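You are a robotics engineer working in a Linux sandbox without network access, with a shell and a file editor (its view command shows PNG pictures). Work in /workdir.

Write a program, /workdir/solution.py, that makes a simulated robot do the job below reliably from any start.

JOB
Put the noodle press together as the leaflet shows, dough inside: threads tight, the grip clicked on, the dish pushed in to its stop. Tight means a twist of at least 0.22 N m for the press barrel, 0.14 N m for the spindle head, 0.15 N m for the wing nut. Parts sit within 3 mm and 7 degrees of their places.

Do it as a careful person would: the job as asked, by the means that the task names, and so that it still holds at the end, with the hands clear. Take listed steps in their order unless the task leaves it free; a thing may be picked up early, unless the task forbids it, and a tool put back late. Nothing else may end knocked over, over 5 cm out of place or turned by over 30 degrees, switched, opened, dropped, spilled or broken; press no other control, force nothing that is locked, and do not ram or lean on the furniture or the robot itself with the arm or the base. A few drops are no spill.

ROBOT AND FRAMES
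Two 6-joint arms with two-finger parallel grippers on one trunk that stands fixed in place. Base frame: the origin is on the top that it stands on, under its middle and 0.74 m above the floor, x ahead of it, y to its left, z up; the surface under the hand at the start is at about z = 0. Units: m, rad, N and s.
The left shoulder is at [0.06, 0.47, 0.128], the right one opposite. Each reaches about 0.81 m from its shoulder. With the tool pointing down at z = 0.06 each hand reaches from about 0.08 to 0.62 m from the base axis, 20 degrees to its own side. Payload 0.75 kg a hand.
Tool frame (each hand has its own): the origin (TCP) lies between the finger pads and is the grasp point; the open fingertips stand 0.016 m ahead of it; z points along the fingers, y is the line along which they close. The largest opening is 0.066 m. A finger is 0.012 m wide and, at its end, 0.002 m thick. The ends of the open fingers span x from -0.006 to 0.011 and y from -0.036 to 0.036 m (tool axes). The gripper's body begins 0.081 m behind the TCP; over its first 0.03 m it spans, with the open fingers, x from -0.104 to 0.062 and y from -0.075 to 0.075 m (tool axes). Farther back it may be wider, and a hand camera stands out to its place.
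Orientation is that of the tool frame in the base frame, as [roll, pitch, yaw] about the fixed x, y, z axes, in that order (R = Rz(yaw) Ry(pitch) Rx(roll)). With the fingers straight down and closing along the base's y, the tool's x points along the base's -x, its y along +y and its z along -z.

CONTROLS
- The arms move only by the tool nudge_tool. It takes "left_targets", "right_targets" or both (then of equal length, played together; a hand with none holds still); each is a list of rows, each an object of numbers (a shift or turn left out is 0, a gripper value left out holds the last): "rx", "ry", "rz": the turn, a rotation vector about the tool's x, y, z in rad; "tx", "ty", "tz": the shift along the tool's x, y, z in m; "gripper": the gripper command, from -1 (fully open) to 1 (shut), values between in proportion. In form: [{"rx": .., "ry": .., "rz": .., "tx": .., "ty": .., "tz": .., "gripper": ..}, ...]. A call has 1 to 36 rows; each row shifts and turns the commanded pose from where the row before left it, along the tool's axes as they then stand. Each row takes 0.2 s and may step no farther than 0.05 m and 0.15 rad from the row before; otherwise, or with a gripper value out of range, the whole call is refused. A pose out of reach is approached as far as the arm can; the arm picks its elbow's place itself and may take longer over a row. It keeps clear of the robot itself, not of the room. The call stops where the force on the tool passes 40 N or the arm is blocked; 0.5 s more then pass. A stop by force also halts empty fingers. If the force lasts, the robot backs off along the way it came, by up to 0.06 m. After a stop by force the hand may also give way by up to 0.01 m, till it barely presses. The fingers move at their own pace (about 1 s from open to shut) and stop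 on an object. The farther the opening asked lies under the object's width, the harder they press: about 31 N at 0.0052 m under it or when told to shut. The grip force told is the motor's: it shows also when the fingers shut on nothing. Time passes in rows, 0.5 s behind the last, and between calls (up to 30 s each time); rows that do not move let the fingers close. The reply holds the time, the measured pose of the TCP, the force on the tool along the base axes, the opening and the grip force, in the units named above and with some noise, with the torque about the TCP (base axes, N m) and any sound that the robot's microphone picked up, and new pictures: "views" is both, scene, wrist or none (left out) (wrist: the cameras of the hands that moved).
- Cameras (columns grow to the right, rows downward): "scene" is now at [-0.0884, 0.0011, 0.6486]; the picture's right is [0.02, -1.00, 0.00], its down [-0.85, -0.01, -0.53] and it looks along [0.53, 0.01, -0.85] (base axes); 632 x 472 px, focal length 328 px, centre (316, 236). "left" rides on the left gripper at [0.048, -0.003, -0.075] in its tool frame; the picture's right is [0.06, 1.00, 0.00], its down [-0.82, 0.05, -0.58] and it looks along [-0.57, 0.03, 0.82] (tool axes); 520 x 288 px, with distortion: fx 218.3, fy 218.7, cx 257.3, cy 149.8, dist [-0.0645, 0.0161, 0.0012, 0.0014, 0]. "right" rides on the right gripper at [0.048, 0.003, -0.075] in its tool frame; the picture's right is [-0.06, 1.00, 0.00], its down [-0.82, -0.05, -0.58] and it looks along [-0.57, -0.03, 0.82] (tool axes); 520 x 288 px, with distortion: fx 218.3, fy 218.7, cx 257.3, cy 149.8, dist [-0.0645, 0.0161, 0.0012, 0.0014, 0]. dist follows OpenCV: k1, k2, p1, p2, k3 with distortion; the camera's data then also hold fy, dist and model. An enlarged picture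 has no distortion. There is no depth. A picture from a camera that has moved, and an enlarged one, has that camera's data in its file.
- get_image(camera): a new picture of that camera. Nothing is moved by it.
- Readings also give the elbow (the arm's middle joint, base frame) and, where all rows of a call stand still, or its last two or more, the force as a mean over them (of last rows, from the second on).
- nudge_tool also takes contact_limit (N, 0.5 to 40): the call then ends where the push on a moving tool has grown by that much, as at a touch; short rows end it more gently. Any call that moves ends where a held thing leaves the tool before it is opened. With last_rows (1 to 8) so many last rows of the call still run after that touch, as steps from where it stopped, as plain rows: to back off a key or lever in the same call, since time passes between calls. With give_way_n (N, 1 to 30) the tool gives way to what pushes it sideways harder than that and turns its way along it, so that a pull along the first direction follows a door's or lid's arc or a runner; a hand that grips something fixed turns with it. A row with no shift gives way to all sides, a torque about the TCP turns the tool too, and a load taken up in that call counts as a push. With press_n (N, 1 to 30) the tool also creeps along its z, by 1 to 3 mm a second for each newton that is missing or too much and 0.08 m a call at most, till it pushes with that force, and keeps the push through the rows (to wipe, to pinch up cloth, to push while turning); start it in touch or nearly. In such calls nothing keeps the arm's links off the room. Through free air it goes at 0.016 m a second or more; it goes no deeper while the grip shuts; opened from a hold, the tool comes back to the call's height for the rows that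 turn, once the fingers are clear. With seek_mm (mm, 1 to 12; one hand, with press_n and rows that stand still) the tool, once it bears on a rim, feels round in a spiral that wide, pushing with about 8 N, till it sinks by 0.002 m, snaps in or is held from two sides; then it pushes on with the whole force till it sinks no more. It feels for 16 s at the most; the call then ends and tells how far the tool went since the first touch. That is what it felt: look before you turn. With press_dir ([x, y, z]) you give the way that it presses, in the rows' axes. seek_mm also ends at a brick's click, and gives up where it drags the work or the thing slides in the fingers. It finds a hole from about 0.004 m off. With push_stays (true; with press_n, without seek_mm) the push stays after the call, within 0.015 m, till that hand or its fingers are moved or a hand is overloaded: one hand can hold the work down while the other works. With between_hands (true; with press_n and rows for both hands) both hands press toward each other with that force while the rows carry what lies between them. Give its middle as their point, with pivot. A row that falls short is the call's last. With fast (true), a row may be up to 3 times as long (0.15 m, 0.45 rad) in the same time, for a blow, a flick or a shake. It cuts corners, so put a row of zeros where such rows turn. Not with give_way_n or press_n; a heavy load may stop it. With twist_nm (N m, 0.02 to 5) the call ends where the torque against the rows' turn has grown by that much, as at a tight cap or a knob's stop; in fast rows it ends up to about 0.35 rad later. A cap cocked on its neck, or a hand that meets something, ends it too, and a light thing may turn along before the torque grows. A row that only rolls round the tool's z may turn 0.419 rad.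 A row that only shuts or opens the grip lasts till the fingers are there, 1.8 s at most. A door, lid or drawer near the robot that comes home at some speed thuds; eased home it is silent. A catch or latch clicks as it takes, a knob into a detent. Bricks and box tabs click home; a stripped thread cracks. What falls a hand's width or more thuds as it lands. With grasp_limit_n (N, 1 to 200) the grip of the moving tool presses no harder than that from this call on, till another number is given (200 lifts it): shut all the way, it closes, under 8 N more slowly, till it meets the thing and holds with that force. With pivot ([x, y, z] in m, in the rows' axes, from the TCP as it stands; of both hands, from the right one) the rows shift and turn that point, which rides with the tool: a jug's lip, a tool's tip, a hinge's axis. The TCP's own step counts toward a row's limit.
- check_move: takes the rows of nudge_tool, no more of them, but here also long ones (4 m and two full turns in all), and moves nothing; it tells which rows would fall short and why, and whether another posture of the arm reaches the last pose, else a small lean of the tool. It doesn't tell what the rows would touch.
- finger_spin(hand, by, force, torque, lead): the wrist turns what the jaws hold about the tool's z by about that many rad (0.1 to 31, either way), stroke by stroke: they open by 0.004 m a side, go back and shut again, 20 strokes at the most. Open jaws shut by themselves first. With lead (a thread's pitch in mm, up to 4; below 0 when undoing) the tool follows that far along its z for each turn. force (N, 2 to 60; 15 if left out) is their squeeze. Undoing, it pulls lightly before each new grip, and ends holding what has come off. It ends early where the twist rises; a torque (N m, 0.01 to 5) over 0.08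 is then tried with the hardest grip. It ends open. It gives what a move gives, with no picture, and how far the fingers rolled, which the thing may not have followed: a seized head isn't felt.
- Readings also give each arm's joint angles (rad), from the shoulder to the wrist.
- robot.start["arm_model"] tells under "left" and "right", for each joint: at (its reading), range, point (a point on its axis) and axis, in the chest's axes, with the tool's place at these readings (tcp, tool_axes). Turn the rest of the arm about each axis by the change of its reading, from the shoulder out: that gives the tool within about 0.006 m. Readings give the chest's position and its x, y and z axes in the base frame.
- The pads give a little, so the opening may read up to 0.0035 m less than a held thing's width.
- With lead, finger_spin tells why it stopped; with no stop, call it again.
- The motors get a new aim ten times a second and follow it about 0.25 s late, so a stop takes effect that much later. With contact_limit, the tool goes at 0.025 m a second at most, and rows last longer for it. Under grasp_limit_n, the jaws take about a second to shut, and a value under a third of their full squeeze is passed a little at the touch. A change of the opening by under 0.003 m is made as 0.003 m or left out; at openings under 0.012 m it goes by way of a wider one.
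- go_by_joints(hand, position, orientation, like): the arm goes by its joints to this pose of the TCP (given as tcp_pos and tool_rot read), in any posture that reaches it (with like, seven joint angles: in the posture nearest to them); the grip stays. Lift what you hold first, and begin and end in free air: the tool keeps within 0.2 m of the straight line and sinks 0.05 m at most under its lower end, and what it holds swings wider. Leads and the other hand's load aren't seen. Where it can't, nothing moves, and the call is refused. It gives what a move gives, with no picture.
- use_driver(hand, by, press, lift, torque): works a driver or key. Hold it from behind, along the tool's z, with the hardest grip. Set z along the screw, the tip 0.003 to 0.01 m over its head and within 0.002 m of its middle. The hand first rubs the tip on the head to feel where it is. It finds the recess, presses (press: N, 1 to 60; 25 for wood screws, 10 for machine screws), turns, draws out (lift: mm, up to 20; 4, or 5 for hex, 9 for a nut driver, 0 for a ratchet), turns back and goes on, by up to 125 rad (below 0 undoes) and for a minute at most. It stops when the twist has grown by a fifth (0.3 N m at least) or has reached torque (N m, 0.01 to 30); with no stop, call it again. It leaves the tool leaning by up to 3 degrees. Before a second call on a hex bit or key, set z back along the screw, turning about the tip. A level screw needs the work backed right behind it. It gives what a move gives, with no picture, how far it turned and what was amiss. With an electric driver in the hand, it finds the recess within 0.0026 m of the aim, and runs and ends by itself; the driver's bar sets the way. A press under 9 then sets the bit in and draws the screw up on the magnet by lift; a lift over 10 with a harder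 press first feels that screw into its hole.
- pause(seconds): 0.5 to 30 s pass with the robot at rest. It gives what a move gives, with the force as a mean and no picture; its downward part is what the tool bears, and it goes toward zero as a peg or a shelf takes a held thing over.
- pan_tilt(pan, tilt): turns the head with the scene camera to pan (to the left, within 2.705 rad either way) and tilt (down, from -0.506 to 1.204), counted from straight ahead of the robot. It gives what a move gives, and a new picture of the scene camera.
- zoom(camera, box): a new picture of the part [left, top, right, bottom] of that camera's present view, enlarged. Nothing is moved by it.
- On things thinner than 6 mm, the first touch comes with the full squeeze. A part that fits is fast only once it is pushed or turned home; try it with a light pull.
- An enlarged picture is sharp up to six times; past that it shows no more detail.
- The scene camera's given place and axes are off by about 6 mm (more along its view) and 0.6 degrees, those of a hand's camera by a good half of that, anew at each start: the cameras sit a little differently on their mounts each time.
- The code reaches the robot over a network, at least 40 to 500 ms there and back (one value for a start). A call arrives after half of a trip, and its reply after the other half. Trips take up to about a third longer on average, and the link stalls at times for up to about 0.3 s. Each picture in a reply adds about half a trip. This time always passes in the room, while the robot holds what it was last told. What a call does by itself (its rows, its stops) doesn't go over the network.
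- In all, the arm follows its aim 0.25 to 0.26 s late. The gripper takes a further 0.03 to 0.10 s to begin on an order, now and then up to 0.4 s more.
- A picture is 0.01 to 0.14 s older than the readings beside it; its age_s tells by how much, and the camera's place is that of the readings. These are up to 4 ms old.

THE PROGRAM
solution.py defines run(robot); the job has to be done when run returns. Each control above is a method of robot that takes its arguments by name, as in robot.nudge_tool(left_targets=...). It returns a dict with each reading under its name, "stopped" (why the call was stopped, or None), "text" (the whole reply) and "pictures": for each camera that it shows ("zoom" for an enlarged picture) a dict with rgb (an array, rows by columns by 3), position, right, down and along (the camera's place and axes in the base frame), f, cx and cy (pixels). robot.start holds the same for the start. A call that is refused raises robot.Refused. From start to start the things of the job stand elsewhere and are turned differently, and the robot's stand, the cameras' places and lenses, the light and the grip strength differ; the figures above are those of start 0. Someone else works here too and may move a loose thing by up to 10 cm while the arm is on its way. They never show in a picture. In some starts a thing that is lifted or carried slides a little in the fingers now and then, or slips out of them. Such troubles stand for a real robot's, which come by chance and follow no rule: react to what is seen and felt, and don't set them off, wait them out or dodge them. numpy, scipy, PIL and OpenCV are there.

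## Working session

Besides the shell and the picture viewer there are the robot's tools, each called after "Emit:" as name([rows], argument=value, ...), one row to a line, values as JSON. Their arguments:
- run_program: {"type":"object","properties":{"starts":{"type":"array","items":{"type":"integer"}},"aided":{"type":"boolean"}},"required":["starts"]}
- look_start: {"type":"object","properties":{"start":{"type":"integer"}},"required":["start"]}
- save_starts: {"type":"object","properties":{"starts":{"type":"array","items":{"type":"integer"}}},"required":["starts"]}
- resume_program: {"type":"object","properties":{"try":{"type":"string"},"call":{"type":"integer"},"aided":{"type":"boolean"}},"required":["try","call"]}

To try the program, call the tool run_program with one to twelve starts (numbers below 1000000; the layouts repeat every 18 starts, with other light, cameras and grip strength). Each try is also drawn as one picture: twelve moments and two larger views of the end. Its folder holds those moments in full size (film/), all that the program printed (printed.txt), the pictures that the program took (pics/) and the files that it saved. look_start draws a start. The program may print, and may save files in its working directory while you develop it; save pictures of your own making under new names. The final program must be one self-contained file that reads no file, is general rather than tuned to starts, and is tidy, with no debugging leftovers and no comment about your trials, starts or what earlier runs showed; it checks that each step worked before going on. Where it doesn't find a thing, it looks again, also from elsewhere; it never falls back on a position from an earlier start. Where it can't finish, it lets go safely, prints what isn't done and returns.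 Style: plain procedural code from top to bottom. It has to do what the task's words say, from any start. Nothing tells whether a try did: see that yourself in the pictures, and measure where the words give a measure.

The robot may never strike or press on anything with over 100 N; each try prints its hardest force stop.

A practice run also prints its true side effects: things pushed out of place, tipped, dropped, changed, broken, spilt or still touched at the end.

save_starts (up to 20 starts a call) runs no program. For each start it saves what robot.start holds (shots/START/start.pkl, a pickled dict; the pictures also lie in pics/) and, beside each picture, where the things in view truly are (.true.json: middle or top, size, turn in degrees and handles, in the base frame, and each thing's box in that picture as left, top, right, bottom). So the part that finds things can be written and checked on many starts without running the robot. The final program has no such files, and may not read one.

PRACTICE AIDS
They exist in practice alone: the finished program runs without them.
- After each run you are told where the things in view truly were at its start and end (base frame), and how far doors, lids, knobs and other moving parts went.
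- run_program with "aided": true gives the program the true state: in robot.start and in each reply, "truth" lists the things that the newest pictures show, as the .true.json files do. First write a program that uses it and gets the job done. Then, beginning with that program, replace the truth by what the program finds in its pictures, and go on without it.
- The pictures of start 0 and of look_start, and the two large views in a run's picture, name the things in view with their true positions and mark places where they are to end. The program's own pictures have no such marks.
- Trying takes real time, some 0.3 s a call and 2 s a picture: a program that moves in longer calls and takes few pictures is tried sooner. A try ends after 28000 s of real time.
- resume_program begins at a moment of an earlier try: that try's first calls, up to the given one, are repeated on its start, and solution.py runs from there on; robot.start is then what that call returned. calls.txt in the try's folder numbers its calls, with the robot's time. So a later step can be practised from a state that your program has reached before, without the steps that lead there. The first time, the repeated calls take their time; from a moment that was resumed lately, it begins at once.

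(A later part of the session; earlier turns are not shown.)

View /tmp/m0.png

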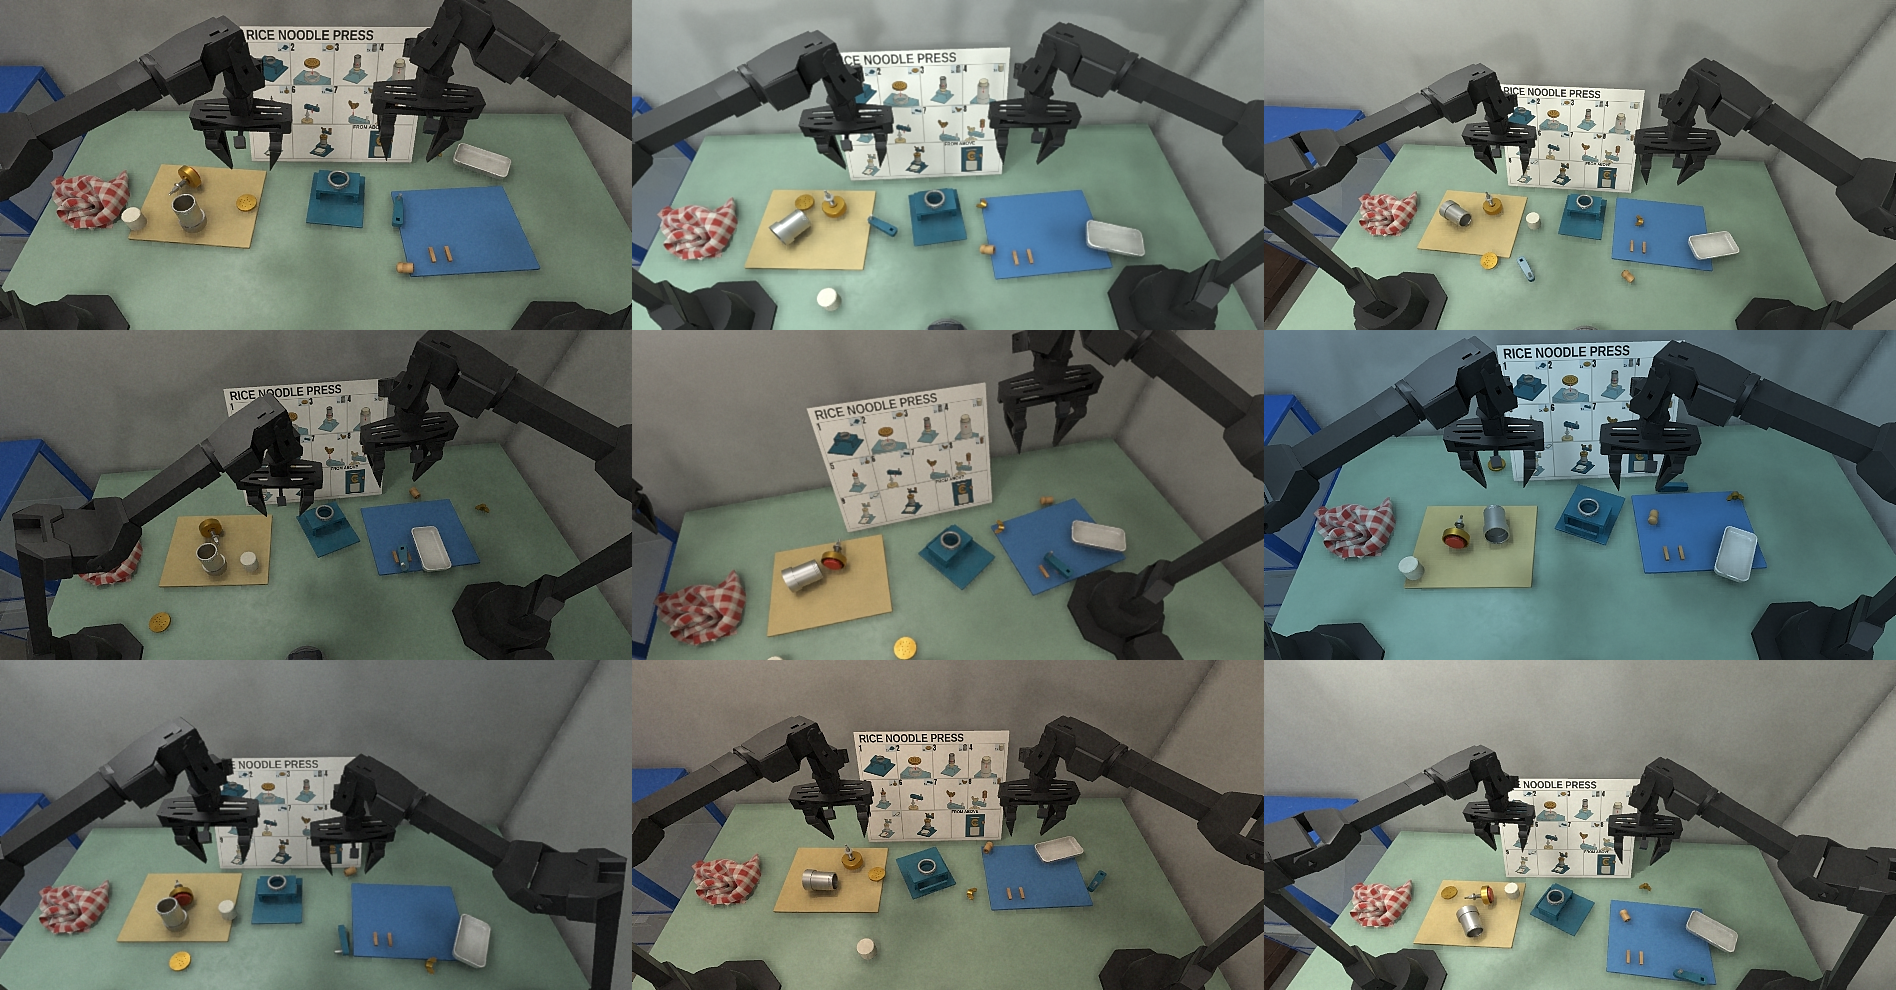

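```bash
cd /workdir; python3 -c "
import json,collections
D=collections.defaultdict(list)
for s in range(18):
    seen={}
    for c in ('scene','left','right'):
        d=json.load(open(f'shots/{s}/pics/000_{c}.true.json'))
        for t in d['things']:
            seen.setdefault(t['name'],t)
    for n,t in seen.items(): D[n].append((s,t))
for n,l in D.items():
    print(n)
    for s,t in l:
        print('  ',s,t.get('centre'),t.get('size'),t.get('yaw'),t.get('tilt'),t.get('foot_top_z'),{k:v for k,v in t.items() if k not in ('name','centre','size','yaw','tilt','foot_top_z','box')} or '')
"

```

```text
noodle press stand
   0 [0.419, -0.041, 0.028] [0.132, 0.156, 0.056] -96.0 0 [0.0, 0.056] 
   1 [0.321, 0.012, 0.028] [0.132, 0.156, 0.056] -84.0 0 [0.0, 0.056] 
   2 [0.392, 0.032, 0.028] [0.132, 0.156, 0.056] -95.0 0 [0.0, 0.056] 
   3 [0.384, -0.098, 0.028] [0.132, 0.156, 0.056] -72.0 0 [0.0, 0.056] 
   4 [0.304, -0.152, 0.028] [0.132, 0.156, 0.056] -58.0 0 [0.0, 0.056] 
   5 [0.427, -0.063, 0.028] [0.132, 0.156, 0.056] 66.0 0 [0.0, 0.056] 
   6 [0.426, 0.102, 0.028] [0.132, 0.156, 0.056] -89.0 0 [0.0, 0.056] 
   7 [0.422, 0.043, 0.028] [0.132, 0.156, 0.056] 112.0 0 [0.0, 0.056] 
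   8 [0.321, 0.087, 0.028] [0.132, 0.156, 0.056] -25.0 0 [0.0, 0.056] 
   9 [0.348, -0.025, 0.028] [0.132, 0.156, 0.056] -90.0 0 [0.0, 0.056] 
   10 [0.439, 0.031, 0.028] [0.132, 0.156, 0.056] -94.0 0 [0.0, 0.056] 
   11 [0.373, 0.024, 0.028] [0.132, 0.156, 0.056] 85.0 0 [0.0, 0.056] 
   12 [0.436, -0.124, 0.028] [0.132, 0.156, 0.056] 82.0 0 [0.0, 0.056] 
   13 [0.385, 0.093, 0.028] [0.132, 0.156, 0.056] -97.0 0 [0.0, 0.056] 
   14 [0.375, -0.035, 0.028] [0.132, 0.156, 0.056] -106.0 0 [0.0, 0.056] 
   15 [0.427, 0.025, 0.028] [0.132, 0.156, 0.056] -106.0 0 [0.0, 0.056] 
   16 [0.357, 0.08, 0.028] [0.132, 0.156, 0.056] -60.0 0 [0.0, 0.056] 
   17 [0.384, 0.048, 0.028] [0.132, 0.156, 0.056] 88.0 0 [0.0, 0.056] 
noodle die
   0 [0.396, 0.175, 0.013] [0.049, 0.049, 0.01] 13.0 0 [0.008, 0.018] 
   1 [0.372, 0.355, 0.013] [0.049, 0.049, 0.01] 10.0 0 [0.008, 0.018] 
   2 [0.213, 0.285, 0.009] [0.049, 0.049, 0.01] 72.0 13 [-0.003, 0.021] 
   3 [0.155, 0.337, 0.005] [0.049, 0.049, 0.01] 101.0 0 [0.0, 0.01] 
   4 [0.099, 0.022, 0.005] [0.049, 0.049, 0.01] -39.0 0 [0.0, 0.01] 
   5 [0.61, 0.185, 0.005] [0.049, 0.049, 0.01] 82.0 0 [0.0, 0.01] 
   6 [0.243, 0.321, 0.005] [0.049, 0.049, 0.01] -81.0 0 [0.0, 0.01] 
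   7 [0.408, 0.181, 0.013] [0.049, 0.049, 0.01] 78.0 0 [0.008, 0.018] 
   8 [0.352, 0.451, 0.013] [0.049, 0.049, 0.01] 104.0 0 [0.008, 0.018] 
   9 [0.321, 0.083, 0.005] [0.049, 0.049, 0.01] -90.0 0 [0.0, 0.01] 
   10 [0.359, 0.196, 0.009] [0.049, 0.049, 0.01] 95.0 15 [-0.002, 0.021] 
   11 [0.211, 0.482, 0.005] [0.049, 0.049, 0.01] -52.0 0 [0.0, 0.01] 
   12 [0.166, 0.34, 0.005] [0.049, 0.049, 0.01] -160.0 0 [0.0, 0.01] 
   13 [0.234, 0.002, 0.005] [0.049, 0.049, 0.01] 30.0 0 [0.0, 0.01] 
   14 [0.163, 0.118, 0.005] [0.049, 0.049, 0.01] 33.0 0 [0.0, 0.01] 
   15 [0.268, 0.042, 0.005] [0.049, 0.049, 0.01] -146.0 0 [0.0, 0.01] 
   16 [0.399, 0.434, 0.013] [0.049, 0.049, 0.01] -79.0 0 [0.008, 0.018] 
   17 [0.287, 0.235, 0.013] [0.049, 0.049, 0.01] -23.0 0 [0.008, 0.018] 
dough roll
   0 [0.338, 0.42, 0.027] [0.041, 0.041, 0.038] 34.0 0 [0.008, 0.046] 
   1 [0.107, 0.249, 0.019] [0.041, 0.041, 0.038] 68.0 0 [0.0, 0.038] 
   2 [0.352, 0.182, 0.019] [0.041, 0.041, 0.038] 11.0 0 [0.0, 0.038] 
   3 [0.286, 0.121, 0.027] [0.041, 0.041, 0.038] -132.0 0 [0.008, 0.046] 
   4 [0.122, 0.283, 0.019] [0.041, 0.041, 0.038] -143.0 0 [0.0, 0.038] 
   5 [0.276, 0.34, 0.027] [0.041, 0.041, 0.038] 58.0 0 [0.008, 0.046] 
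   6 [0.376, 0.227, 0.027] [0.041, 0.041, 0.038] 51.0 0 [0.008, 0.046] 
   7 [0.178, 0.179, 0.019] [0.041, 0.041, 0.038] 123.0 0 [0.0, 0.038] 
   8 [0.361, 0.248, 0.027] [0.041, 0.041, 0.038] -34.0 0 [0.008, 0.046] 
   9 [0.332, 0.363, 0.027] [0.041, 0.041, 0.038] -136.0 0 [0.008, 0.046] 
   10 [0.29, 0.462, 0.027] [0.041, 0.041, 0.038] 117.0 0 [0.008, 0.046] 
   11 [0.216, 0.165, 0.023] [0.041, 0.041, 0.038] 97.0 14 [-0.002, 0.048] 
   12 [0.267, 0.147, 0.027] [0.041, 0.041, 0.038] 148.0 0 [0.008, 0.046] 
   13 [0.372, 0.261, 0.027] [0.041, 0.041, 0.038] 125.0 0 [0.008, 0.046] 
   14 [0.316, 0.33, 0.027] [0.041, 0.041, 0.038] 72.0 0 [0.008, 0.046] 
   15 [0.338, 0.196, 0.024] [0.041, 0.041, 0.038] 87.0 18 [-0.001, 0.048] 
   16 [0.218, 0.412, 0.023] [0.041, 0.041, 0.038] 41.0 16 [-0.003, 0.05] 
   17 [0.109, 0.225, 0.019] [0.041, 0.041, 0.038] 5.0 0 [0.0, 0.038] 
crank
   0 [0.376, -0.182, 0.025] [0.08, 0.023, 0.034] -9.0 0 [0.008, 0.042] 
   1 [0.293, 0.148, 0.022] [0.08, 0.023, 0.034] 60.0 6 [0.0, 0.043] 
   2 [0.197, 0.177, 0.017] [0.08, 0.023, 0.034] -143.0 0 [0.0, 0.034] 
   3 [0.252, -0.279, 0.028] [0.08, 0.023, 0.034] 170.0 28 [0.007, 0.049] 
   4 [0.2, -0.385, 0.033] [0.08, 0.023, 0.034] 26.0 0 [0.016, 0.05] 
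   5 [0.508, -0.282, 0.01] [0.08, 0.023, 0.034] -91.0 90 [-0.002, 0.023] 
   6 [0.293, -0.059, 0.01] [0.08, 0.023, 0.034] -174.0 90 [-0.002, 0.023] 
   7 [0.37, -0.449, 0.017] [0.08, 0.023, 0.034] 137.0 0 [0.0, 0.034] 
   8 [0.128, -0.259, 0.025] [0.08, 0.023, 0.034] 77.0 0 [0.008, 0.042] 
   9 [0.261, -0.123, 0.017] [0.08, 0.023, 0.034] -172.0 0 [0.0, 0.034] 
   10 [0.262, -0.174, 0.017] [0.08, 0.023, 0.034] -119.0 0 [0.0, 0.034] 
   11 [0.426, -0.227, 0.025] [0.08, 0.023, 0.034] -53.0 0 [0.008, 0.042] 
   12 [0.291, -0.071, 0.017] [0.08, 0.023, 0.034] 110.0 0 [0.0, 0.034] 
   13 [0.312, -0.124, 0.029] [0.08, 0.023, 0.034] -116.0 6 [0.008, 0.05] 
   14 [0.324, -0.22, 0.022] [0.08, 0.023, 0.034] 110.0 7 [0.0, 0.044] 
   15 [0.336, -0.082, 0.01] [0.08, 0.023, 0.034] 4.0 90 [-0.002, 0.023] 
   16 [0.193, -0.136, 0.023] [0.08, 0.023, 0.034] 144.0 9 [0.0, 0.046] 
   17 [0.206, -0.205, 0.025] [0.08, 0.023, 0.034] -133.0 0 [0.008, 0.042] 
noodle dish
   0 [0.542, -0.417, 0.01] [0.074, 0.136, 0.02] 153.0 0 [0.0, 0.02] 
   1 [0.229, -0.415, 0.016] [0.074, 0.136, 0.02] -13.0 5 [0.0, 0.033] 
   2 [0.305, -0.345, 0.018] [0.074, 0.136, 0.02] -163.0 6 [0.0, 0.036] 
   3 [0.274, -0.362, 0.018] [0.074, 0.136, 0.02] -90.0 0 [0.008, 0.028] 
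   4 [0.256, -0.528, 0.018] [0.074, 0.136, 0.02] 151.0 0 [0.008, 0.028] 
   5 [0.281, -0.381, 0.018] [0.074, 0.136, 0.02] 63.0 0 [0.008, 0.028] 
   6 [0.286, -0.376, 0.018] [0.074, 0.136, 0.02] 63.0 8 [0.0, 0.036] 
   7 [0.481, -0.362, 0.018] [0.074, 0.136, 0.02] -164.0 0 [0.008, 0.028] 
   8 [0.261, -0.342, 0.017] [0.074, 0.136, 0.02] 151.0 6 [0.0, 0.035] 
   9 [0.402, -0.428, 0.018] [0.074, 0.136, 0.02] -40.0 0 [0.008, 0.028] 
   10 [0.28, -0.342, 0.018] [0.074, 0.136, 0.02] -146.0 0 [0.008, 0.028] 
   11 [0.256, -0.327, 0.018] [0.074, 0.136, 0.02] 155.0 0 [0.008, 0.028] 
   12 [0.42, -0.483, 0.018] [0.074, 0.136, 0.02] 102.0 0 [0.008, 0.028] 
   13 [0.417, -0.29, 0.018] [0.074, 0.136, 0.02] 70.0 0 [0.008, 0.028] 
   14 [0.422, -0.438, 0.018] [0.074, 0.136, 0.02] 79.0 0 [0.008, 0.028] 
   15 [0.433, -0.388, 0.018] [0.074, 0.136, 0.02] 26.0 0 [0.008, 0.028] 
   16 [0.374, -0.373, 0.018] [0.074, 0.136, 0.02] 70.0 0 [0.008, 0.028] 
   17 [0.228, -0.36, 0.018] [0.074, 0.136, 0.02] -156.0 0 [0.008, 0.028] 
press barrel
   0 [0.342, 0.291, 0.046] [0.058, 0.058, 0.075] 86.0 0 [0.008, 0.083] 
   1 [0.287, 0.362, 0.036] [0.058, 0.058, 0.075] -41.0 94 [0.004, 0.067] 
   2 [0.347, 0.416, 0.036] [0.058, 0.058, 0.075] -118.0 94 [0.004, 0.067] 
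   3 [0.293, 0.212, 0.046] [0.058, 0.058, 0.075] 85.0 0 [0.008, 0.083] 
   4 [0.324, 0.222, 0.036] [0.058, 0.058, 0.075] -156.0 94 [-0.007, 0.078] 
   5 [0.382, 0.165, 0.036] [0.058, 0.058, 0.075] 10.0 94 [0.004, 0.067] 
   6 [0.352, 0.357, 0.046] [0.058, 0.058, 0.075] 90.0 0 [0.008, 0.083] 
   7 [0.374, 0.324, 0.036] [0.058, 0.058, 0.075] -93.0 94 [0.004, 0.067] 
   8 [0.241, 0.338, 0.036] [0.058, 0.058, 0.075] -146.0 94 [0.004, 0.067] 
   9 [0.288, 0.26, 0.046] [0.058, 0.058, 0.075] 90.0 0 [0.008, 0.083] 
   10 [0.34, 0.35, 0.046] [0.058, 0.058, 0.075] 92.0 0 [0.008, 0.083] 
   11 [0.334, 0.327, 0.036] [0.058, 0.058, 0.075] -90.0 94 [-0.008, 0.079] 
   12 [0.371, 0.271, 0.036] [0.058, 0.058, 0.075] 87.0 94 [0.004, 0.067] 
   13 [0.291, 0.355, 0.046] [0.058, 0.058, 0.075] 85.0 0 [0.008, 0.083] 
   14 [0.298, 0.152, 0.036] [0.058, 0.058, 0.075] 19.0 94 [0.0, 0.072] 
   15 [0.379, 0.323, 0.036] [0.058, 0.058, 0.075] -7.0 94 [0.004, 0.067] 
   16 [0.287, 0.303, 0.036] [0.058, 0.058, 0.075] -178.0 94 [0.004, 0.067] 
   17 [0.335, 0.406, 0.036] [0.058, 0.058, 0.075] 124.0 94 [0.004, 0.067] 
spindle head
   0 [0.434, 0.331, 0.037] [0.058, 0.058, 0.082] 147.0 90 [0.008, 0.066] 
   1 [0.349, 0.272, 0.049] [0.058, 0.058, 0.082] 87.0 0 [0.008, 0.09] 
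   2 [0.396, 0.32, 0.049] [0.058, 0.058, 0.082] 88.0 0 [0.008, 0.09] 
   3 [0.375, 0.215, 0.037] [0.058, 0.058, 0.082] -157.0 90 [0.008, 0.066] 
   4 [0.37, 0.142, 0.037] [0.058, 0.058, 0.082] 73.0 90 [0.0, 0.074] 
   5 [0.369, 0.248, 0.037] [0.058, 0.058, 0.082] -11.0 90 [0.008, 0.066] 
   6 [0.437, 0.365, 0.037] [0.058, 0.058, 0.082] 27.0 90 [0.008, 0.066] 
   7 [0.455, 0.255, 0.049] [0.058, 0.058, 0.082] 88.0 0 [0.008, 0.09] 
   8 [0.329, 0.343, 0.037] [0.058, 0.058, 0.082] 78.0 90 [0.008, 0.066] 
   9 [0.387, 0.239, 0.037] [0.058, 0.058, 0.082] 61.0 90 [0.008, 0.066] 
   10 [0.438, 0.348, 0.037] [0.058, 0.058, 0.082] -64.0 90 [0.008, 0.066] 
   11 [0.328, 0.262, 0.037] [0.058, 0.058, 0.082] -126.0 90 [0.007, 0.067] 
   12 [0.403, 0.194, 0.049] [0.058, 0.058, 0.082] 97.0 0 [0.008, 0.09] 
   13 [0.415, 0.354, 0.037] [0.058, 0.058, 0.082] -64.0 90 [0.008, 0.066] 
   14 [0.397, 0.205, 0.037] [0.058, 0.058, 0.082] 175.0 90 [0.007, 0.067] 
   15 [0.457, 0.341, 0.037] [0.058, 0.058, 0.082] 174.0 90 [0.008, 0.066] 
   16 [0.398, 0.315, 0.049] [0.058, 0.058, 0.082] 90.0 0 [0.008, 0.09] 
   17 [0.407, 0.312, 0.049] [0.058, 0.058, 0.082] 91.0 0 [0.008, 0.09] 
wing nut
   0 [0.574, -0.302, 0.009] [0.04, 0.017, 0.021] -91.0 90 [0.0, 0.017] 
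   1 [0.347, -0.108, 0.016] [0.04, 0.017, 0.021] 146.0 90 [0.002, 0.03] 
   2 [0.379, -0.141, 0.017] [0.04, 0.017, 0.021] 172.0 90 [0.008, 0.025] 
   3 [0.402, -0.572, 0.009] [0.04, 0.017, 0.021] -121.0 90 [0.0, 0.017] 
   4 [0.355, -0.289, 0.016] [0.04, 0.017, 0.021] 154.0 90 [0.002, 0.03] 
   5 [0.452, -0.431, 0.016] [0.04, 0.017, 0.021] -103.0 90 [0.002, 0.03] 
   6 [0.228, -0.267, 0.008] [0.04, 0.017, 0.021] -18.0 90 [-0.006, 0.022] 
   7 [0.339, -0.086, 0.009] [0.04, 0.017, 0.021] -23.0 90 [0.0, 0.017] 
   8 [0.417, -0.174, 0.009] [0.04, 0.017, 0.021] -104.0 90 [0.0, 0.017] 
   9 [0.195, -0.189, 0.009] [0.04, 0.017, 0.021] 130.0 90 [0.0, 0.017] 
   10 [0.26, -0.031, 0.009] [0.04, 0.017, 0.021] 133.0 90 [0.0, 0.017] 
   11 [0.177, -0.077, 0.009] [0.04, 0.017, 0.021] 139.0 90 [0.0, 0.017] 
   12 [0.352, -0.286, 0.016] [0.04, 0.017, 0.021] 33.0 90 [0.002, 0.03] 
   13 [0.19, -0.159, 0.009] [0.04, 0.017, 0.021] 107.0 90 [0.0, 0.017] 
   14 [0.192, -0.002, 0.009] [0.04, 0.017, 0.021] -67.0 90 [0.0, 0.017] 
   15 [0.236, -0.4, 0.009] [0.04, 0.017, 0.021] -180.0 90 [0.0, 0.017] 
   16 [0.415, -0.171, 0.016] [0.04, 0.017, 0.021] -90.0 90 [0.002, 0.03] 
   17 [0.219, 0.01, 0.009] [0.04, 0.017, 0.021] 112.0 90 [0.0, 0.017] 
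crank grip
   0 [0.23, -0.18, 0.015] [0.024, 0.024, 0.034] 140.0 111 [-0.007, 0.037] 
   1 [0.215, -0.107, 0.016] [0.024, 0.024, 0.034] 49.0 113 [-0.004, 0.035] 
   2 [0.196, -0.102, 0.011] [0.024, 0.024, 0.034] 135.0 86 [-0.006, 0.029] 
   3 [0.484, -0.386, 0.011] [0.024, 0.024, 0.034] -78.0 87 [-0.006, 0.029] 
   4 [0.417, -0.457, 0.011] [0.024, 0.024, 0.034] -9.0 87 [-0.006, 0.029] 
   5 [0.393, -0.212, 0.019] [0.024, 0.024, 0.034] 68.0 87 [0.002, 0.037] 
   6 [0.524, -0.103, 0.011] [0.024, 0.024, 0.034] -152.0 86 [-0.006, 0.029] 
   7 [0.498, -0.15, 0.019] [0.024, 0.024, 0.034] -125.0 87 [0.002, 0.037] 
   8 [0.298, -0.101, 0.019] [0.024, 0.024, 0.034] -157.0 87 [0.007, 0.032] 
   9 [0.366, -0.104, 0.011] [0.024, 0.024, 0.034] -99.0 87 [-0.005, 0.028] 
   10 [0.341, -0.148, 0.019] [0.024, 0.024, 0.034] 61.0 86 [0.003, 0.036] 
   11 [0.338, -0.069, 0.011] [0.024, 0.024, 0.034] 172.0 87 [-0.006, 0.029] 
   12 [0.533, -0.273, 0.011] [0.024, 0.024, 0.034] -124.0 86 [-0.006, 0.029] 
   13 [0.192, -0.085, 0.011] [0.024, 0.024, 0.034] -155.0 87 [-0.006, 0.029] 
   14 [0.187, -0.2, 0.011] [0.024, 0.024, 0.034] 156.0 86 [-0.006, 0.029] 
   15 [0.24, -0.217, 0.011] [0.024, 0.024, 0.034] -171.0 87 [-0.006, 0.029] 
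   16 [0.229, 0.057, 0.011] [0.024, 0.024, 0.034] -54.0 87 [-0.006, 0.029] 
   17 [0.364, -0.378, 0.019] [0.024, 0.024, 0.034] -44.0 87 [0.007, 0.032] 
beige prep board
   0 [0.402, 0.286, 0.004] [0.28, 0.23, 0.008] -94.0 0 [0.0, 0.008] 
   1 [0.302, 0.32, 0.004] [0.28, 0.23, 0.008] -93.0 0 [0.0, 0.008] 
   2 [0.348, 0.367, 0.004] [0.28, 0.23, 0.008] -92.0 0 [0.0, 0.008] 
   3 [0.353, 0.207, 0.004] [0.28, 0.23, 0.008] -95.0 0 [0.0, 0.008] 
   4 [0.311, 0.17, 0.004] [0.28, 0.23, 0.008] -92.0 0 [0.0, 0.008] 
   5 [0.349, 0.216, 0.004] [0.28, 0.23, 0.008] -93.0 0 [0.0, 0.008] 
   6 [0.412, 0.356, 0.004] [0.28, 0.23, 0.008] -90.0 0 [0.0, 0.008] 
   7 [0.407, 0.302, 0.004] [0.28, 0.23, 0.008] -92.0 0 [0.0, 0.008] 
   8 [0.295, 0.357, 0.004] [0.28, 0.23, 0.008] -89.0 0 [0.0, 0.008] 
   9 [0.348, 0.26, 0.004] [0.28, 0.23, 0.008] -90.0 0 [0.0, 0.008] 
   10 [0.4, 0.352, 0.004] [0.28, 0.23, 0.008] -88.0 0 [0.0, 0.008] 
   11 [0.317, 0.297, 0.004] [0.28, 0.23, 0.008] -111.0 0 [0.0, 0.008] 
   12 [0.349, 0.233, 0.004] [0.28, 0.23, 0.008] -83.0 0 [0.0, 0.008] 
   13 [0.351, 0.35, 0.004] [0.28, 0.23, 0.008] -95.0 0 [0.0, 0.008] 
   14 [0.346, 0.21, 0.004] [0.28, 0.23, 0.008] -90.0 0 [0.0, 0.008] 
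   15 [0.401, 0.345, 0.004] [0.28, 0.23, 0.008] -94.0 0 [0.0, 0.008] 
   16 [0.348, 0.36, 0.004] [0.28, 0.23, 0.008] -90.0 0 [0.0, 0.008] 
   17 [0.356, 0.356, 0.004] [0.28, 0.23, 0.008] -89.0 0 [0.0, 0.008] 
blue prep board
   0 [0.339, -0.323, 0.008] [0.28, 0.23, 0.016] -86.0 0 [0.0, 0.016] 
   1 [0.266, -0.251, 0.008] [0.28, 0.23, 0.016] -87.0 0 [0.0, 0.016] 
   2 [0.355, -0.205, 0.008] [0.28, 0.23, 0.016] -94.0 0 [0.0, 0.016] 
   3 [0.335, -0.35, 0.008] [0.28, 0.23, 0.016] -89.0 0 [0.0, 0.016] 
   4 [0.278, -0.424, 0.008] [0.28, 0.23, 0.016] -82.0 0 [0.0, 0.016] 
   5 [0.365, -0.311, 0.008] [0.28, 0.23, 0.016] -90.0 0 [0.0, 0.016] 
   6 [0.361, -0.236, 0.008] [0.28, 0.23, 0.016] -93.0 0 [0.0, 0.016] 
   7 [0.403, -0.273, 0.008] [0.28, 0.23, 0.016] -89.0 0 [0.0, 0.016] 
   8 [0.239, -0.194, 0.008] [0.28, 0.23, 0.016] -94.0 0 [0.0, 0.016] 
   9 [0.359, -0.311, 0.008] [0.28, 0.23, 0.016] -89.0 0 [0.0, 0.016] 
   10 [0.395, -0.259, 0.008] [0.28, 0.23, 0.016] -97.0 0 [0.0, 0.016] 
   11 [0.363, -0.244, 0.008] [0.28, 0.23, 0.016] -90.0 0 [0.0, 0.016] 
   12 [0.381, -0.381, 0.008] [0.28, 0.23, 0.016] -83.0 0 [0.0, 0.016] 
   13 [0.348, -0.21, 0.008] [0.28, 0.23, 0.016] -90.0 0 [0.0, 0.016] 
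   14 [0.35, -0.384, 0.008] [0.28, 0.23, 0.016] -83.0 0 [0.0, 0.016] 
   15 [0.403, -0.261, 0.008] [0.28, 0.23, 0.016] -93.0 0 [0.0, 0.016] 
   16 [0.322, -0.253, 0.008] [0.28, 0.23, 0.016] -90.0 0 [0.0, 0.016] 
   17 [0.304, -0.253, 0.008] [0.28, 0.23, 0.016] -110.0 0 [0.0, 0.016] 
noodle press leaflet
   0 [0.639, -0.028, 0.133] [0.42, 0.193, 0.265] -90.0 0 [0.0, 0.265] 
   1 [0.548, 0.038, 0.133] [0.42, 0.193, 0.265] -89.0 0 [0.0, 0.265] 
   2 [0.6, 0.09, 0.133] [0.42, 0.193, 0.265] -90.0 0 [0.0, 0.265] 
   3 [0.593, -0.075, 0.133] [0.42, 0.193, 0.265] -90.0 0 [0.0, 0.265] 
   4 [0.55, -0.092, 0.133] [0.42, 0.193, 0.265] -89.0 0 [0.0, 0.265] 
   5 [0.643, -0.075, 0.133] [0.42, 0.193, 0.265] -90.0 0 [0.0, 0.265] 
   6 [0.643, 0.075, 0.133] [0.42, 0.193, 0.265] -90.0 0 [0.0, 0.265] 
   7 [0.642, 0.012, 0.133] [0.42, 0.193, 0.265] -90.0 0 [0.0, 0.265] 
   8 [0.542, 0.086, 0.133] [0.42, 0.193, 0.265] -87.0 0 [0.0, 0.265] 
   9 [0.593, -0.025, 0.133] [0.42, 0.193, 0.265] -90.0 0 [0.0, 0.265] 
   10 [0.643, 0.025, 0.133] [0.42, 0.193, 0.265] -90.0 0 [0.0, 0.265] 
   11 [0.593, 0.025, 0.133] [0.42, 0.193, 0.265] -90.0 0 [0.0, 0.265] 
   12 [0.65, -0.052, 0.133] [0.42, 0.193, 0.265] -91.0 0 [0.0, 0.265] 
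   13 [0.593, 0.075, 0.133] [0.42, 0.193, 0.265] -90.0 0 [0.0, 0.265] 
   14 [0.593, -0.075, 0.133] [0.42, 0.193, 0.265] -90.0 0 [0.0, 0.265] 
   15 [0.645, 0.019, 0.133] [0.42, 0.193, 0.265] -89.0 0 [0.0, 0.265] 
   16 [0.592, 0.056, 0.133] [0.42, 0.193, 0.265] -87.0 0 [0.0, 0.265] 
   17 [0.591, 0.097, 0.133] [0.42, 0.193, 0.265] -89.0 0 [0.0, 0.265] 
napkin
   4 [0.294, 0.453, 0.019] None None None None {'corners': [[0.237, 0.491, 0.011], [0.229, 0.382, 0.001], [0.398, 0.398, 0.014], [0.359, 0.574, -0.007]], 'top_z': 0.057, 'own_corners': [[0.289, 0.467, 0.001], [0.229, 0.382, 0.001], [0.384, 0.416, 0.001], [0.348, 0.58, -0.017]], 'lies_open': 0.23}
   5 [0.393, 0.503, 0.019] None None None None {'corners': [[0.337, 0.541, 0.011], [0.329, 0.432, 0.001], [0.498, 0.448, 0.014], [0.458, 0.624, -0.007]], 'top_z': 0.057, 'own_corners': [[0.388, 0.517, 0.001], [0.329, 0.432, 0.001], [0.484, 0.466, 0.001], [0.448, 0.63, -0.017]], 'lies_open': 0.23}
   13 [0.344, 0.653, 0.019] None None None None {'corners': [[0.287, 0.691, 0.011], [0.279, 0.582, 0.001], [0.448, 0.598, 0.014], [0.409, 0.774, -0.007]], 'top_z': 0.057, 'own_corners': [[0.339, 0.667, 0.001], [0.279, 0.582, 0.001], [0.434, 0.616, 0.001], [0.398, 0.78, -0.017]], 'lies_open': 0.23}
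top drawer tower drawer
   4 [0.443, 0.83, -0.011] None None None None {'handles': [[0.233, 0.83, 0.105]], 'moves': 'slides', 'axis': [-1.0, 0.0, 0.0], 'now': 0.0, 'shut_open': [0.0, 0.304]}
```

View /tmp/m1.png

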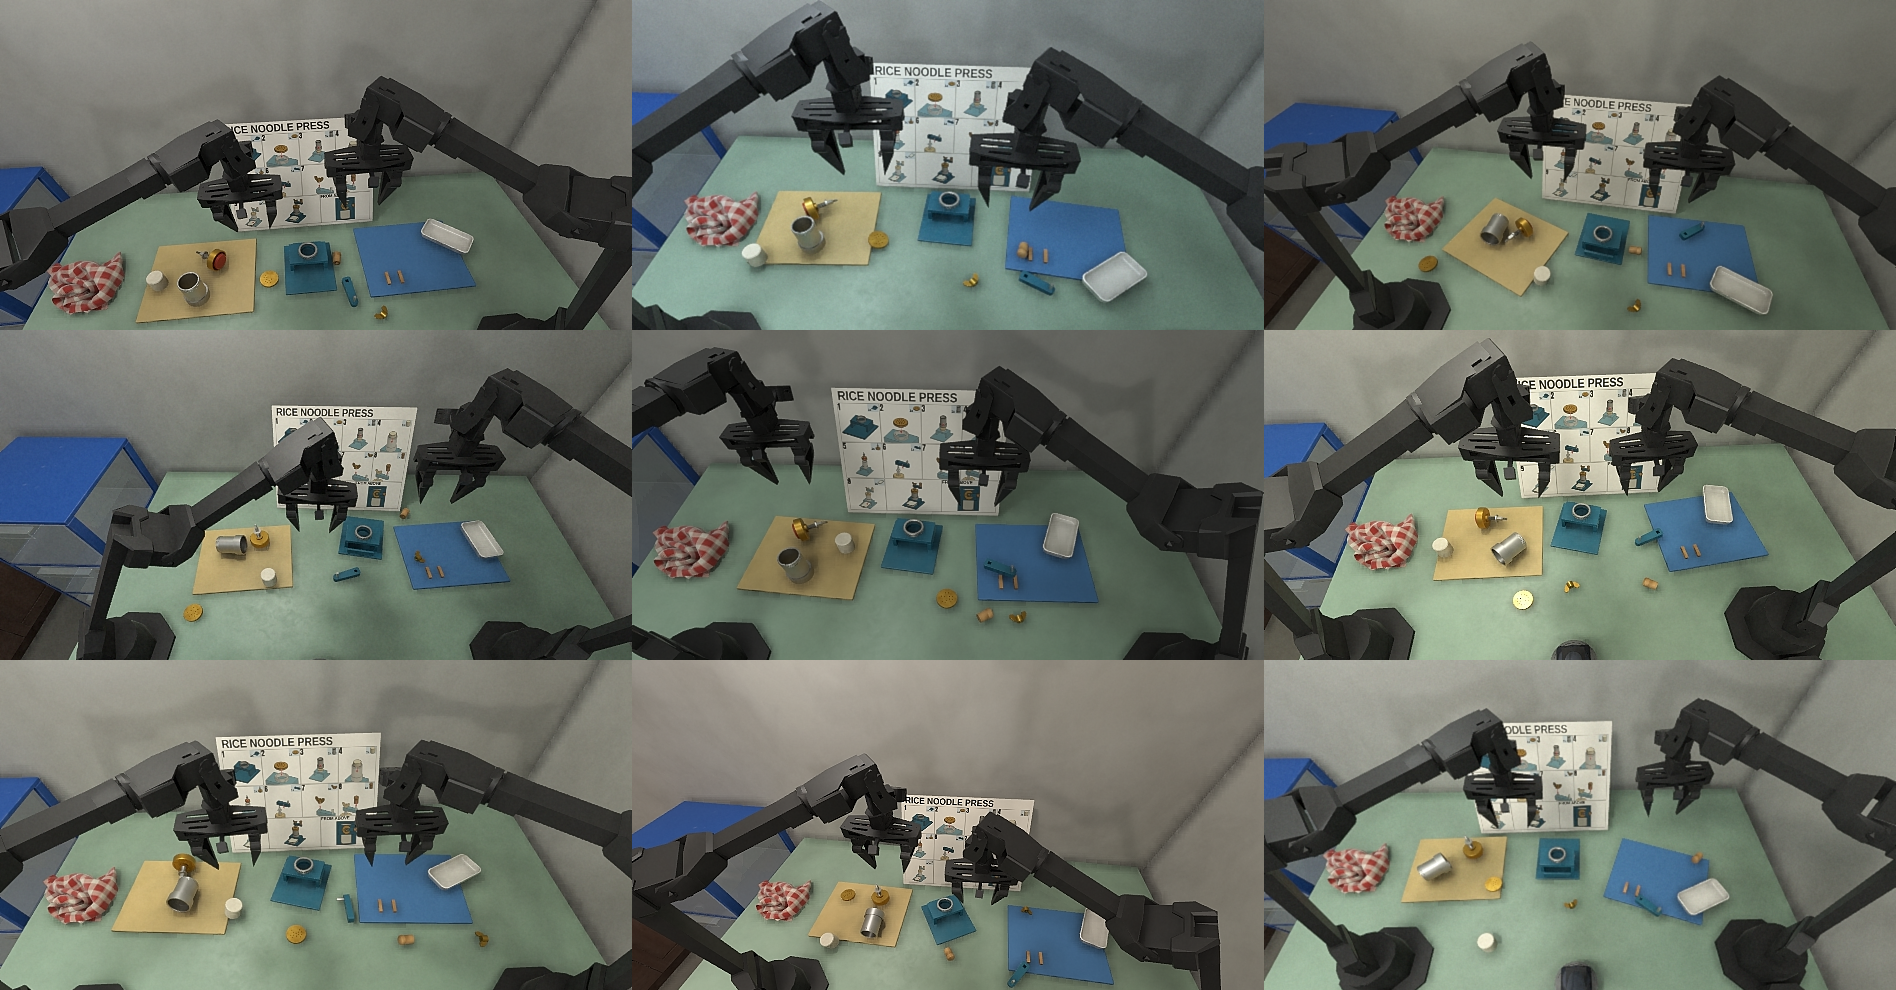

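```bash
mkdir -p /workdir/dev; cd /workdir; cat > solution.py <<'EOF'
import numpy as np, pickle
from scipy.spatial.transform import Rotation as Rot
from PIL import Image
def run(robot):
    r=robot.start
    print(r.keys())
    rows=lambda s:[{"ty":0.04*s,"tx":0.0,"tz":-0.01}]*6
    r=robot.nudge_tool(left_targets=rows(1),right_targets=rows(-1),views="both")
    print(r['text'])
    T={t['name']:t for t in r['truth']} if isinstance(r['truth'],list) else r['truth']
    print(r['truth'])
    l,t,rr,b=T['noodle press leaflet']['box']
    z=robot.zoom(camera='scene',box=[l,t,rr,b]); print(z['text'],{k:(v if k!='rgb' else v.shape) for k,v in z['pictures']['zoom'].items()})
    w=(rr-l);h=b-t
    for i in range(3):
        for j in range(2):
            robot.zoom(camera='scene',box=[int(l+j*w*0.45),int(t+i*h*0.3+h*0.05),int(l+j*w*0.45+w*0.55),int(t+i*h*0.3+h*0.42)])
EOF
```

```text
(no output)
```

Emit:
run_program(starts=[0], aided=true)

```text
start 0: the program crashed; ended at 2 s after 1 calls; force stops 0; side effects: none; picture: runs/002_start0/film.png
truly, at the start (base frame, m): noodle press stand middle [0.419, -0.041, 0.028], turned -96.0 degrees; noodle die middle [0.396, 0.175, 0.013], turned 13.0 degrees; dough roll middle [0.338, 0.42, 0.027], turned 34.0 degrees; crank middle [0.376, -0.182, 0.025], turned -9.0 degrees; noodle dish middle [0.542, -0.417, 0.01], turned 153.0 degrees; press barrel middle [0.342, 0.291, 0.046], turned 86.0 degrees; spindle head middle [0.434, 0.331, 0.037], turned 147.0 degrees; wing nut middle [0.574, -0.302, 0.009], turned -91.0 degrees; crank grip middle [0.23, -0.18, 0.015], turned 140.0 degrees; beige prep board middle [0.402, 0.286, 0.004], turned -94.0 degrees; blue prep board middle [0.339, -0.323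, 0.008], turned -86.0 degrees; noodle press leaflet middle [0.639, -0.028, 0.133], turned -90.0 degrees
truly, at the end (base frame, m): noodle press stand middle [0.419, -0.041, 0.028], turned -96.0 degrees; noodle die middle [0.396, 0.175, 0.013], turned 13.0 degrees; dough roll middle [0.338, 0.42, 0.027], turned 34.0 degrees; crank middle [0.376, -0.182, 0.025], turned -9.0 degrees; noodle dish middle [0.542, -0.417, 0.01], turned 153.0 degrees; press barrel middle [0.342, 0.291, 0.046], turned 86.0 degrees; spindle head middle [0.434, 0.331, 0.037], turned 147.0 degrees; wing nut middle [0.574, -0.302, 0.009], turned -91.0 degrees; crank grip middle [0.23, -0.18, 0.015], turned 140.0 degrees; beige prep board middle [0.402, 0.286, 0.004], turned -94.0 degrees; blue prep board middle [0.339, -0.323, 0.008], turned -86.0 degrees; napkin middle [0.393, 0.553, 0.019], its own corners [[0.388, 0.567, 0.001], [0.329, 0.482, 0.001], [0.484, 0.516, 0.001], [0.448, 0.68, -0.017]], 23% lying open
[3.316, -2.618]
right joints allow a turn about the tool's z of: [2.618, -3.316]
chest position: [0.0, 0.0001, 0.1282]
chest axes: [[1.0, 0.0, 0.0], [0.0, 1.0, 0.0], [0.0, 0.0, 1.0]]
head pan, tilt: [0.016, 1.018]
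[{'name': 'noodle press stand', 'centre': [0.419, -0.041, 0.028], 'size': [0.132, 0.156, 0.056], 'yaw': -96.0, 'tilt': 0, 'foot_top_z': [0.0, 0.056]}, {'name': 'noodle die', 'centre': [0.396, 0.175, 0.013], 'size': [0.049, 0.049, 0.01], 'yaw': 13.0, 'tilt': 0, 'foot_top_z': [0.008, 0.018]}, {'name': 'dough roll', 'centre': [0.338, 0.42, 0.027], 'size': [0.041, 0.041, 0.038], 'yaw': 34.0, 'tilt': 0, 'foot_top_z': [0.008, 0.046]}, {'name': 'crank', 'centre': [0.376, -0.182, 0.025], 'size': [0.08, 0.023, 0.034], 'yaw': -9.0, 'tilt': 0, 'foot_top_z': [0.008, 0.042]}, {'name': 'noodle dish', 'centre': [0.542, -0.417, 0.01], 'size': [0.074, 0.136, 0.02], 'yaw': 153.0, 'tilt': 0, 'foot_top_z': [0.0, 0.02]}, {'name': 'press barrel', 'centre': [0.342, 0.291, 0.046], 'size': [0.058, 0.058, 0.075], 'yaw': 86.0, 'tilt': 0, 'foot_top_z': [0.008, 0.083]}, {'name': 'spindle head', 'centre': [0.434, 0.331, 0.037], 'size': [0.058, 0.058, 0.082], 'yaw': 147.0, 'tilt': 90, 'foot_top_z': [0.008, 0.066]}, {'name': 'wing nut', 'centre': [0.574, -0.302, 0.009], 'size': [0.04, 0.017, 0.021], 'yaw': -91.0, 'tilt': 90, 'foot_top_z': [0.0, 0.017]}, {'name': 'crank grip', 'centre': [0.23, -0.18, 0.015], 'size': [0.024, 0.024, 0.034], 'yaw': 140.0, 'tilt': 111, 'foot_top_z': [-0.007, 0.037]}, {'name': 'beige prep board', 'centre': [0.402, 0.286, 0.004], 'size': [0.28, 0.23, 0.008], 'yaw': -94.0, 'tilt': 0, 'foot_top_z': [0.0, 0.008]}, {'name': 'blue prep board', 'centre': [0.339, -0.323, 0.008], 'size': [0.28, 0.23, 0.016], 'yaw': -86.0, 'tilt': 0, 'foot_top_z': [0.0, 0.016]}, {'name': 'napkin', 'centre': [0.393, 0.553, 0.019], 'corners': [[0.337, 0.591, 0.011], [0.329, 0.482, 0.001], [0.498, 0.498, 0.014], [0.458, 0.674, -0.007]], 'top_z': 0.057, 'own_corners': [[0.388, 0.567, 0.001], [0.329, 0.482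, 0.001], [0.484, 0.516, 0.001], [0.448, 0.68, -0.017]], 'lies_open': 0.23}]
Traceback (most recent call last):
  File "solution.py", line 12, in run
    l,t,rr,b=T['noodle press leaflet']['box']
             ~^^^^^^^^^^^^^^^^^^^^^^^^
KeyError: 'noodle press leaflet'
```

```bash
cd /workdir; ls -R runs/002_start0 | head -40; cat runs/002_start0/printed.txt | head -40 | cut -c1-400; cat runs/002_start0/calls.txt; cat > solution.py <<'EOF'
import numpy as np, pickle
def run(robot):
    r=robot.start
    T={t['name']:t for t in r['truth']}
    rows=lambda s:[{"ty":0.04*s,"tx":0.0,"tz":-0.01}]*6
    r=robot.nudge_tool(left_targets=rows(1),right_targets=rows(-1),views="both")
    l,t,rr,b=240,26,431,163
    z=robot.zoom(camera='scene',box=[l,t,rr,b]); print(z['text'],{k:(v if k!='rgb' else v.shape) for k,v in z['pictures']['zoom'].items()})
    w=(rr-l);h=b-t
    for i in range(3):
        for j in range(2):
            robot.zoom(camera='scene',box=[int(l+j*w*0.45),int(t+i*h*0.3+h*0.05),int(l+j*w*0.45+w*0.55),int(t+i*h*0.3+h*0.42)])
    for bx in ([306, 170, 365, 228],[236, 194, 257, 212],[121, 207, 147, 231],[392, 193, 403, 227],[453, 143, 511, 179],[171, 194, 207, 233],[169, 165, 202, 195],[396, 262, 414, 273],[425,150,450,170]):
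        c=((bx[0]+bx[2])//2,(bx[1]+bx[3])//2)
        robot.zoom(camera='scene',box=[c[0]-48,c[1]-36,c[0]+48,c[1]+36])
EOF
```

```text
runs/002_start0:
calls.txt
film
film.png
pics
printed.txt
solution.py

runs/002_start0/film:
00_0s.png
01_0s.png
02_0s.png
03_2s.png
04_2s.png
05_2s.png
06_2s.png
07_2s.png
08_2s.png
09_2s.png
10_2s.png
11_2s.png

runs/002_start0/pics:
000_left.json
000_left.png
000_right.json
000_right.png
000_scene.json
000_scene.png
001_left.json
001_left.png
001_right.json
001_right.png
001_scene.json
001_scene.png
dict_keys(['stopped', 'text', 't', 'left_tcp_pos', 'left_tool_rot', 'left_ft_force', 'left_wrist_torque', 'left_width', 'left_finger_force', 'left_joint angles', 'left_elbow', 'right_tcp_pos', 'right_tool_rot', 'right_ft_force', 'right_wrist_torque', 'right_width', 'right_finger_force', 'right_joint angles', 'right_elbow', 'chest position', 'chest axes', 'head pan, tilt', 'truth', 'pictures', 'arm
t: 1.8
left_tcp_pos: [0.3369, 0.3545, 0.283]
left_tool_rot: [3.133, -0.014, 3.14]
left_ft_force: [7.8, -3.9, 5.6]
left_wrist_torque: [-0.08, -0.05, 0.15]
left_width: 0.0659
left_finger_force: 0.1
left_joint angles: [0.398, -0.173, 0.0, 1.58, -0.002, 1.751, 0.394]
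left_elbow: [0.067, 0.4671, 0.4339]
right_tcp_pos: [0.3287, -0.3805, 0.322]
right_tool_rot: [-3.133, -0.008, -3.138]
right_ft_force: [6.7, 3.1, 5.2]
right_wrist_torque: [-0.02, -0.11, -0.18]
right_width: 0.0659
right_finger_force: 0.0
right_joint angles: [0.325, -0.201, 0.0, 1.473, -0.005, 1.88, 0.319]
right_elbow: [0.0589, -0.4702, 0.4341]
left joints allow a turn about the tool's z of: [3.316, -2.618]
right joints allow a turn about the tool's z of: [2.618, -3.316]
chest position: [0.0, 0.0001, 0.1282]
chest axes: [[1.0, 0.0, 0.0], [0.0, 1.0, 0.0], [0.0, 0.0, 1.0]]
head pan, tilt: [0.016, 1.018]
[{'name': 'noodle press stand', 'centre': [0.419, -0.041, 0.028], 'size': [0.132, 0.156, 0.056], 'yaw': -96.0, 'tilt': 0, 'foot_top_z': [0.0, 0.056]}, {'name': 'noodle die', 'centre': [0.396, 0.175, 0.013], 'size': [0.049, 0.049, 0.01], 'yaw': 13.0, 'tilt': 0, 'foot_top_z': [0.008, 0.018]}, {'name': 'dough roll', 'centre': [0.338, 0.42, 0.027], 'size': [0.041, 0.041, 0.038], 'yaw': 34.0, 'tilt': 0
Traceback (most recent call last):
  File "solution.py", line 12, in run
    l,t,rr,b=T['noodle press leaflet']['box']
             ~^^^^^^^^^^^^^^^^^^^^^^^^
KeyError: 'noodle press leaflet'
1 1.8 s nudge_tool
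```

Emit:
run_program(starts=[0], aided=true)

```text
start 0: the program ran to its end; ended at 3 s after 17 calls; force stops 0; side effects: none; picture: runs/003_start0/film.png
truly, at the start (base frame, m): noodle press stand middle [0.419, -0.041, 0.028], turned -96.0 degrees; noodle die middle [0.396, 0.175, 0.013], turned 13.0 degrees; dough roll middle [0.338, 0.42, 0.027], turned 34.0 degrees; crank middle [0.376, -0.182, 0.025], turned -9.0 degrees; noodle dish middle [0.542, -0.417, 0.01], turned 153.0 degrees; press barrel middle [0.342, 0.291, 0.046], turned 86.0 degrees; spindle head middle [0.434, 0.331, 0.037], turned 147.0 degrees; wing nut middle [0.574, -0.302, 0.009], turned -91.0 degrees; crank grip middle [0.23, -0.18, 0.015], turned 140.0 degrees; beige prep board middle [0.402, 0.286, 0.004], turned -94.0 degrees; blue prep board middle [0.339, -0.323, 0.008], turned -86.0 degrees; noodle press leaflet middle [0.639, -0.028, 0.133], turned -90.0 degrees
truly, at the end (base frame, m): noodle press stand middle [0.419, -0.041, 0.028], turned -96.0 degrees; noodle die middle [0.396, 0.175, 0.013], turned 13.0 degrees; dough roll middle [0.338, 0.42, 0.027], turned 34.0 degrees; crank middle [0.376, -0.182, 0.025], turned -9.0 degrees; noodle dish middle [0.542, -0.417, 0.01], turned 153.0 degrees; press barrel middle [0.342, 0.291, 0.046], turned 86.0 degrees; spindle head middle [0.434, 0.331, 0.037], turned 147.0 degrees; wing nut middle [0.574, -0.302, 0.009], turned -91.0 degrees; crank grip middle [0.23, -0.18, 0.015], turned 140.0 degrees; beige prep board middle [0.402, 0.286, 0.004], turned -94.0 degrees; blue prep board middle [0.339, -0.323, 0.008], turned -86.0 degrees; napkin middle [0.393, 0.553, 0.019], its own corners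 [[0.388, 0.567, 0.001], [0.329, 0.482, 0.001], [0.484, 0.516, 0.001], [0.448, 0.68, -0.017]], 23% lying open
3.31 times; it has an f, cx and cy of its own {'position': array([-0.0884,  0.0011,  0.6486]), 'right': array([ 0.0156, -0.9999,  0.    ]), 'down': array([-0.8504, -0.0133, -0.5259]), 'along': array([ 0.5259,  0.0082, -0.8505]), 'f': 1086.7, 'cx': 251.5, 'cy': 704.2, 'age_s': 0.031, 'rgb': (472, 632, 3)}
```

```bash
cd /workdir; ls runs/003_start0/pics; cat > dev/mont.py <<'EOF'
import sys
from PIL import Image, ImageDraw
import os
def mont(files,out,cols=3,scale=1.0,label=True):
    ims=[Image.open(f).convert('RGB') for f in files]
    w=int(max(i.width for i in ims)*scale);h=int(max(i.height for i in ims)*scale)
    rows=(len(ims)+cols-1)//cols
    W=Image.new('RGB',(w*cols,h*rows))
    for k,im in enumerate(ims):
        im=im.resize((int(im.width*scale),int(im.height*scale)),Image.LANCZOS)
        if label: ImageDraw.Draw(im).text((3,3),os.path.basename(files[k])[:-4],fill=(255,255,0))
        W.paste(im,((k%cols)*w,(k//cols)*h))
    W.save(out)
if __name__=='__main__':
    mont(sys.argv[4:],sys.argv[1],int(sys.argv[2]),float(sys.argv[3]))
EOF
cd runs/003_start0/pics; python3 /workdir/dev/mont.py /tmp/a.png 2 1.3 $(ls *zoom*.png | sed -n 2,7p); python3 /workdir/dev/mont.py /tmp/b.png 3 1 $(ls *zoom*.png | sed -n 8,16p)
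```

```text
000_left.json
000_left.png
000_right.json
000_right.png
000_scene.json
000_scene.png
001_left.json
001_left.png
001_right.json
001_right.png
001_scene.json
001_scene.png
002_zoom.json
002_zoom.png
003_zoom.json
003_zoom.png
004_zoom.json
004_zoom.png
005_zoom.json
005_zoom.png
006_zoom.json
006_zoom.png
007_zoom.json
007_zoom.png
008_zoom.json
008_zoom.png
009_zoom.json
009_zoom.png
010_zoom.json
010_zoom.png
011_zoom.json
011_zoom.png
012_zoom.json
012_zoom.png
013_zoom.json
013_zoom.png
014_zoom.json
014_zoom.png
015_zoom.json
015_zoom.png
016_zoom.json
016_zoom.png
017_zoom.json
017_zoom.png
```

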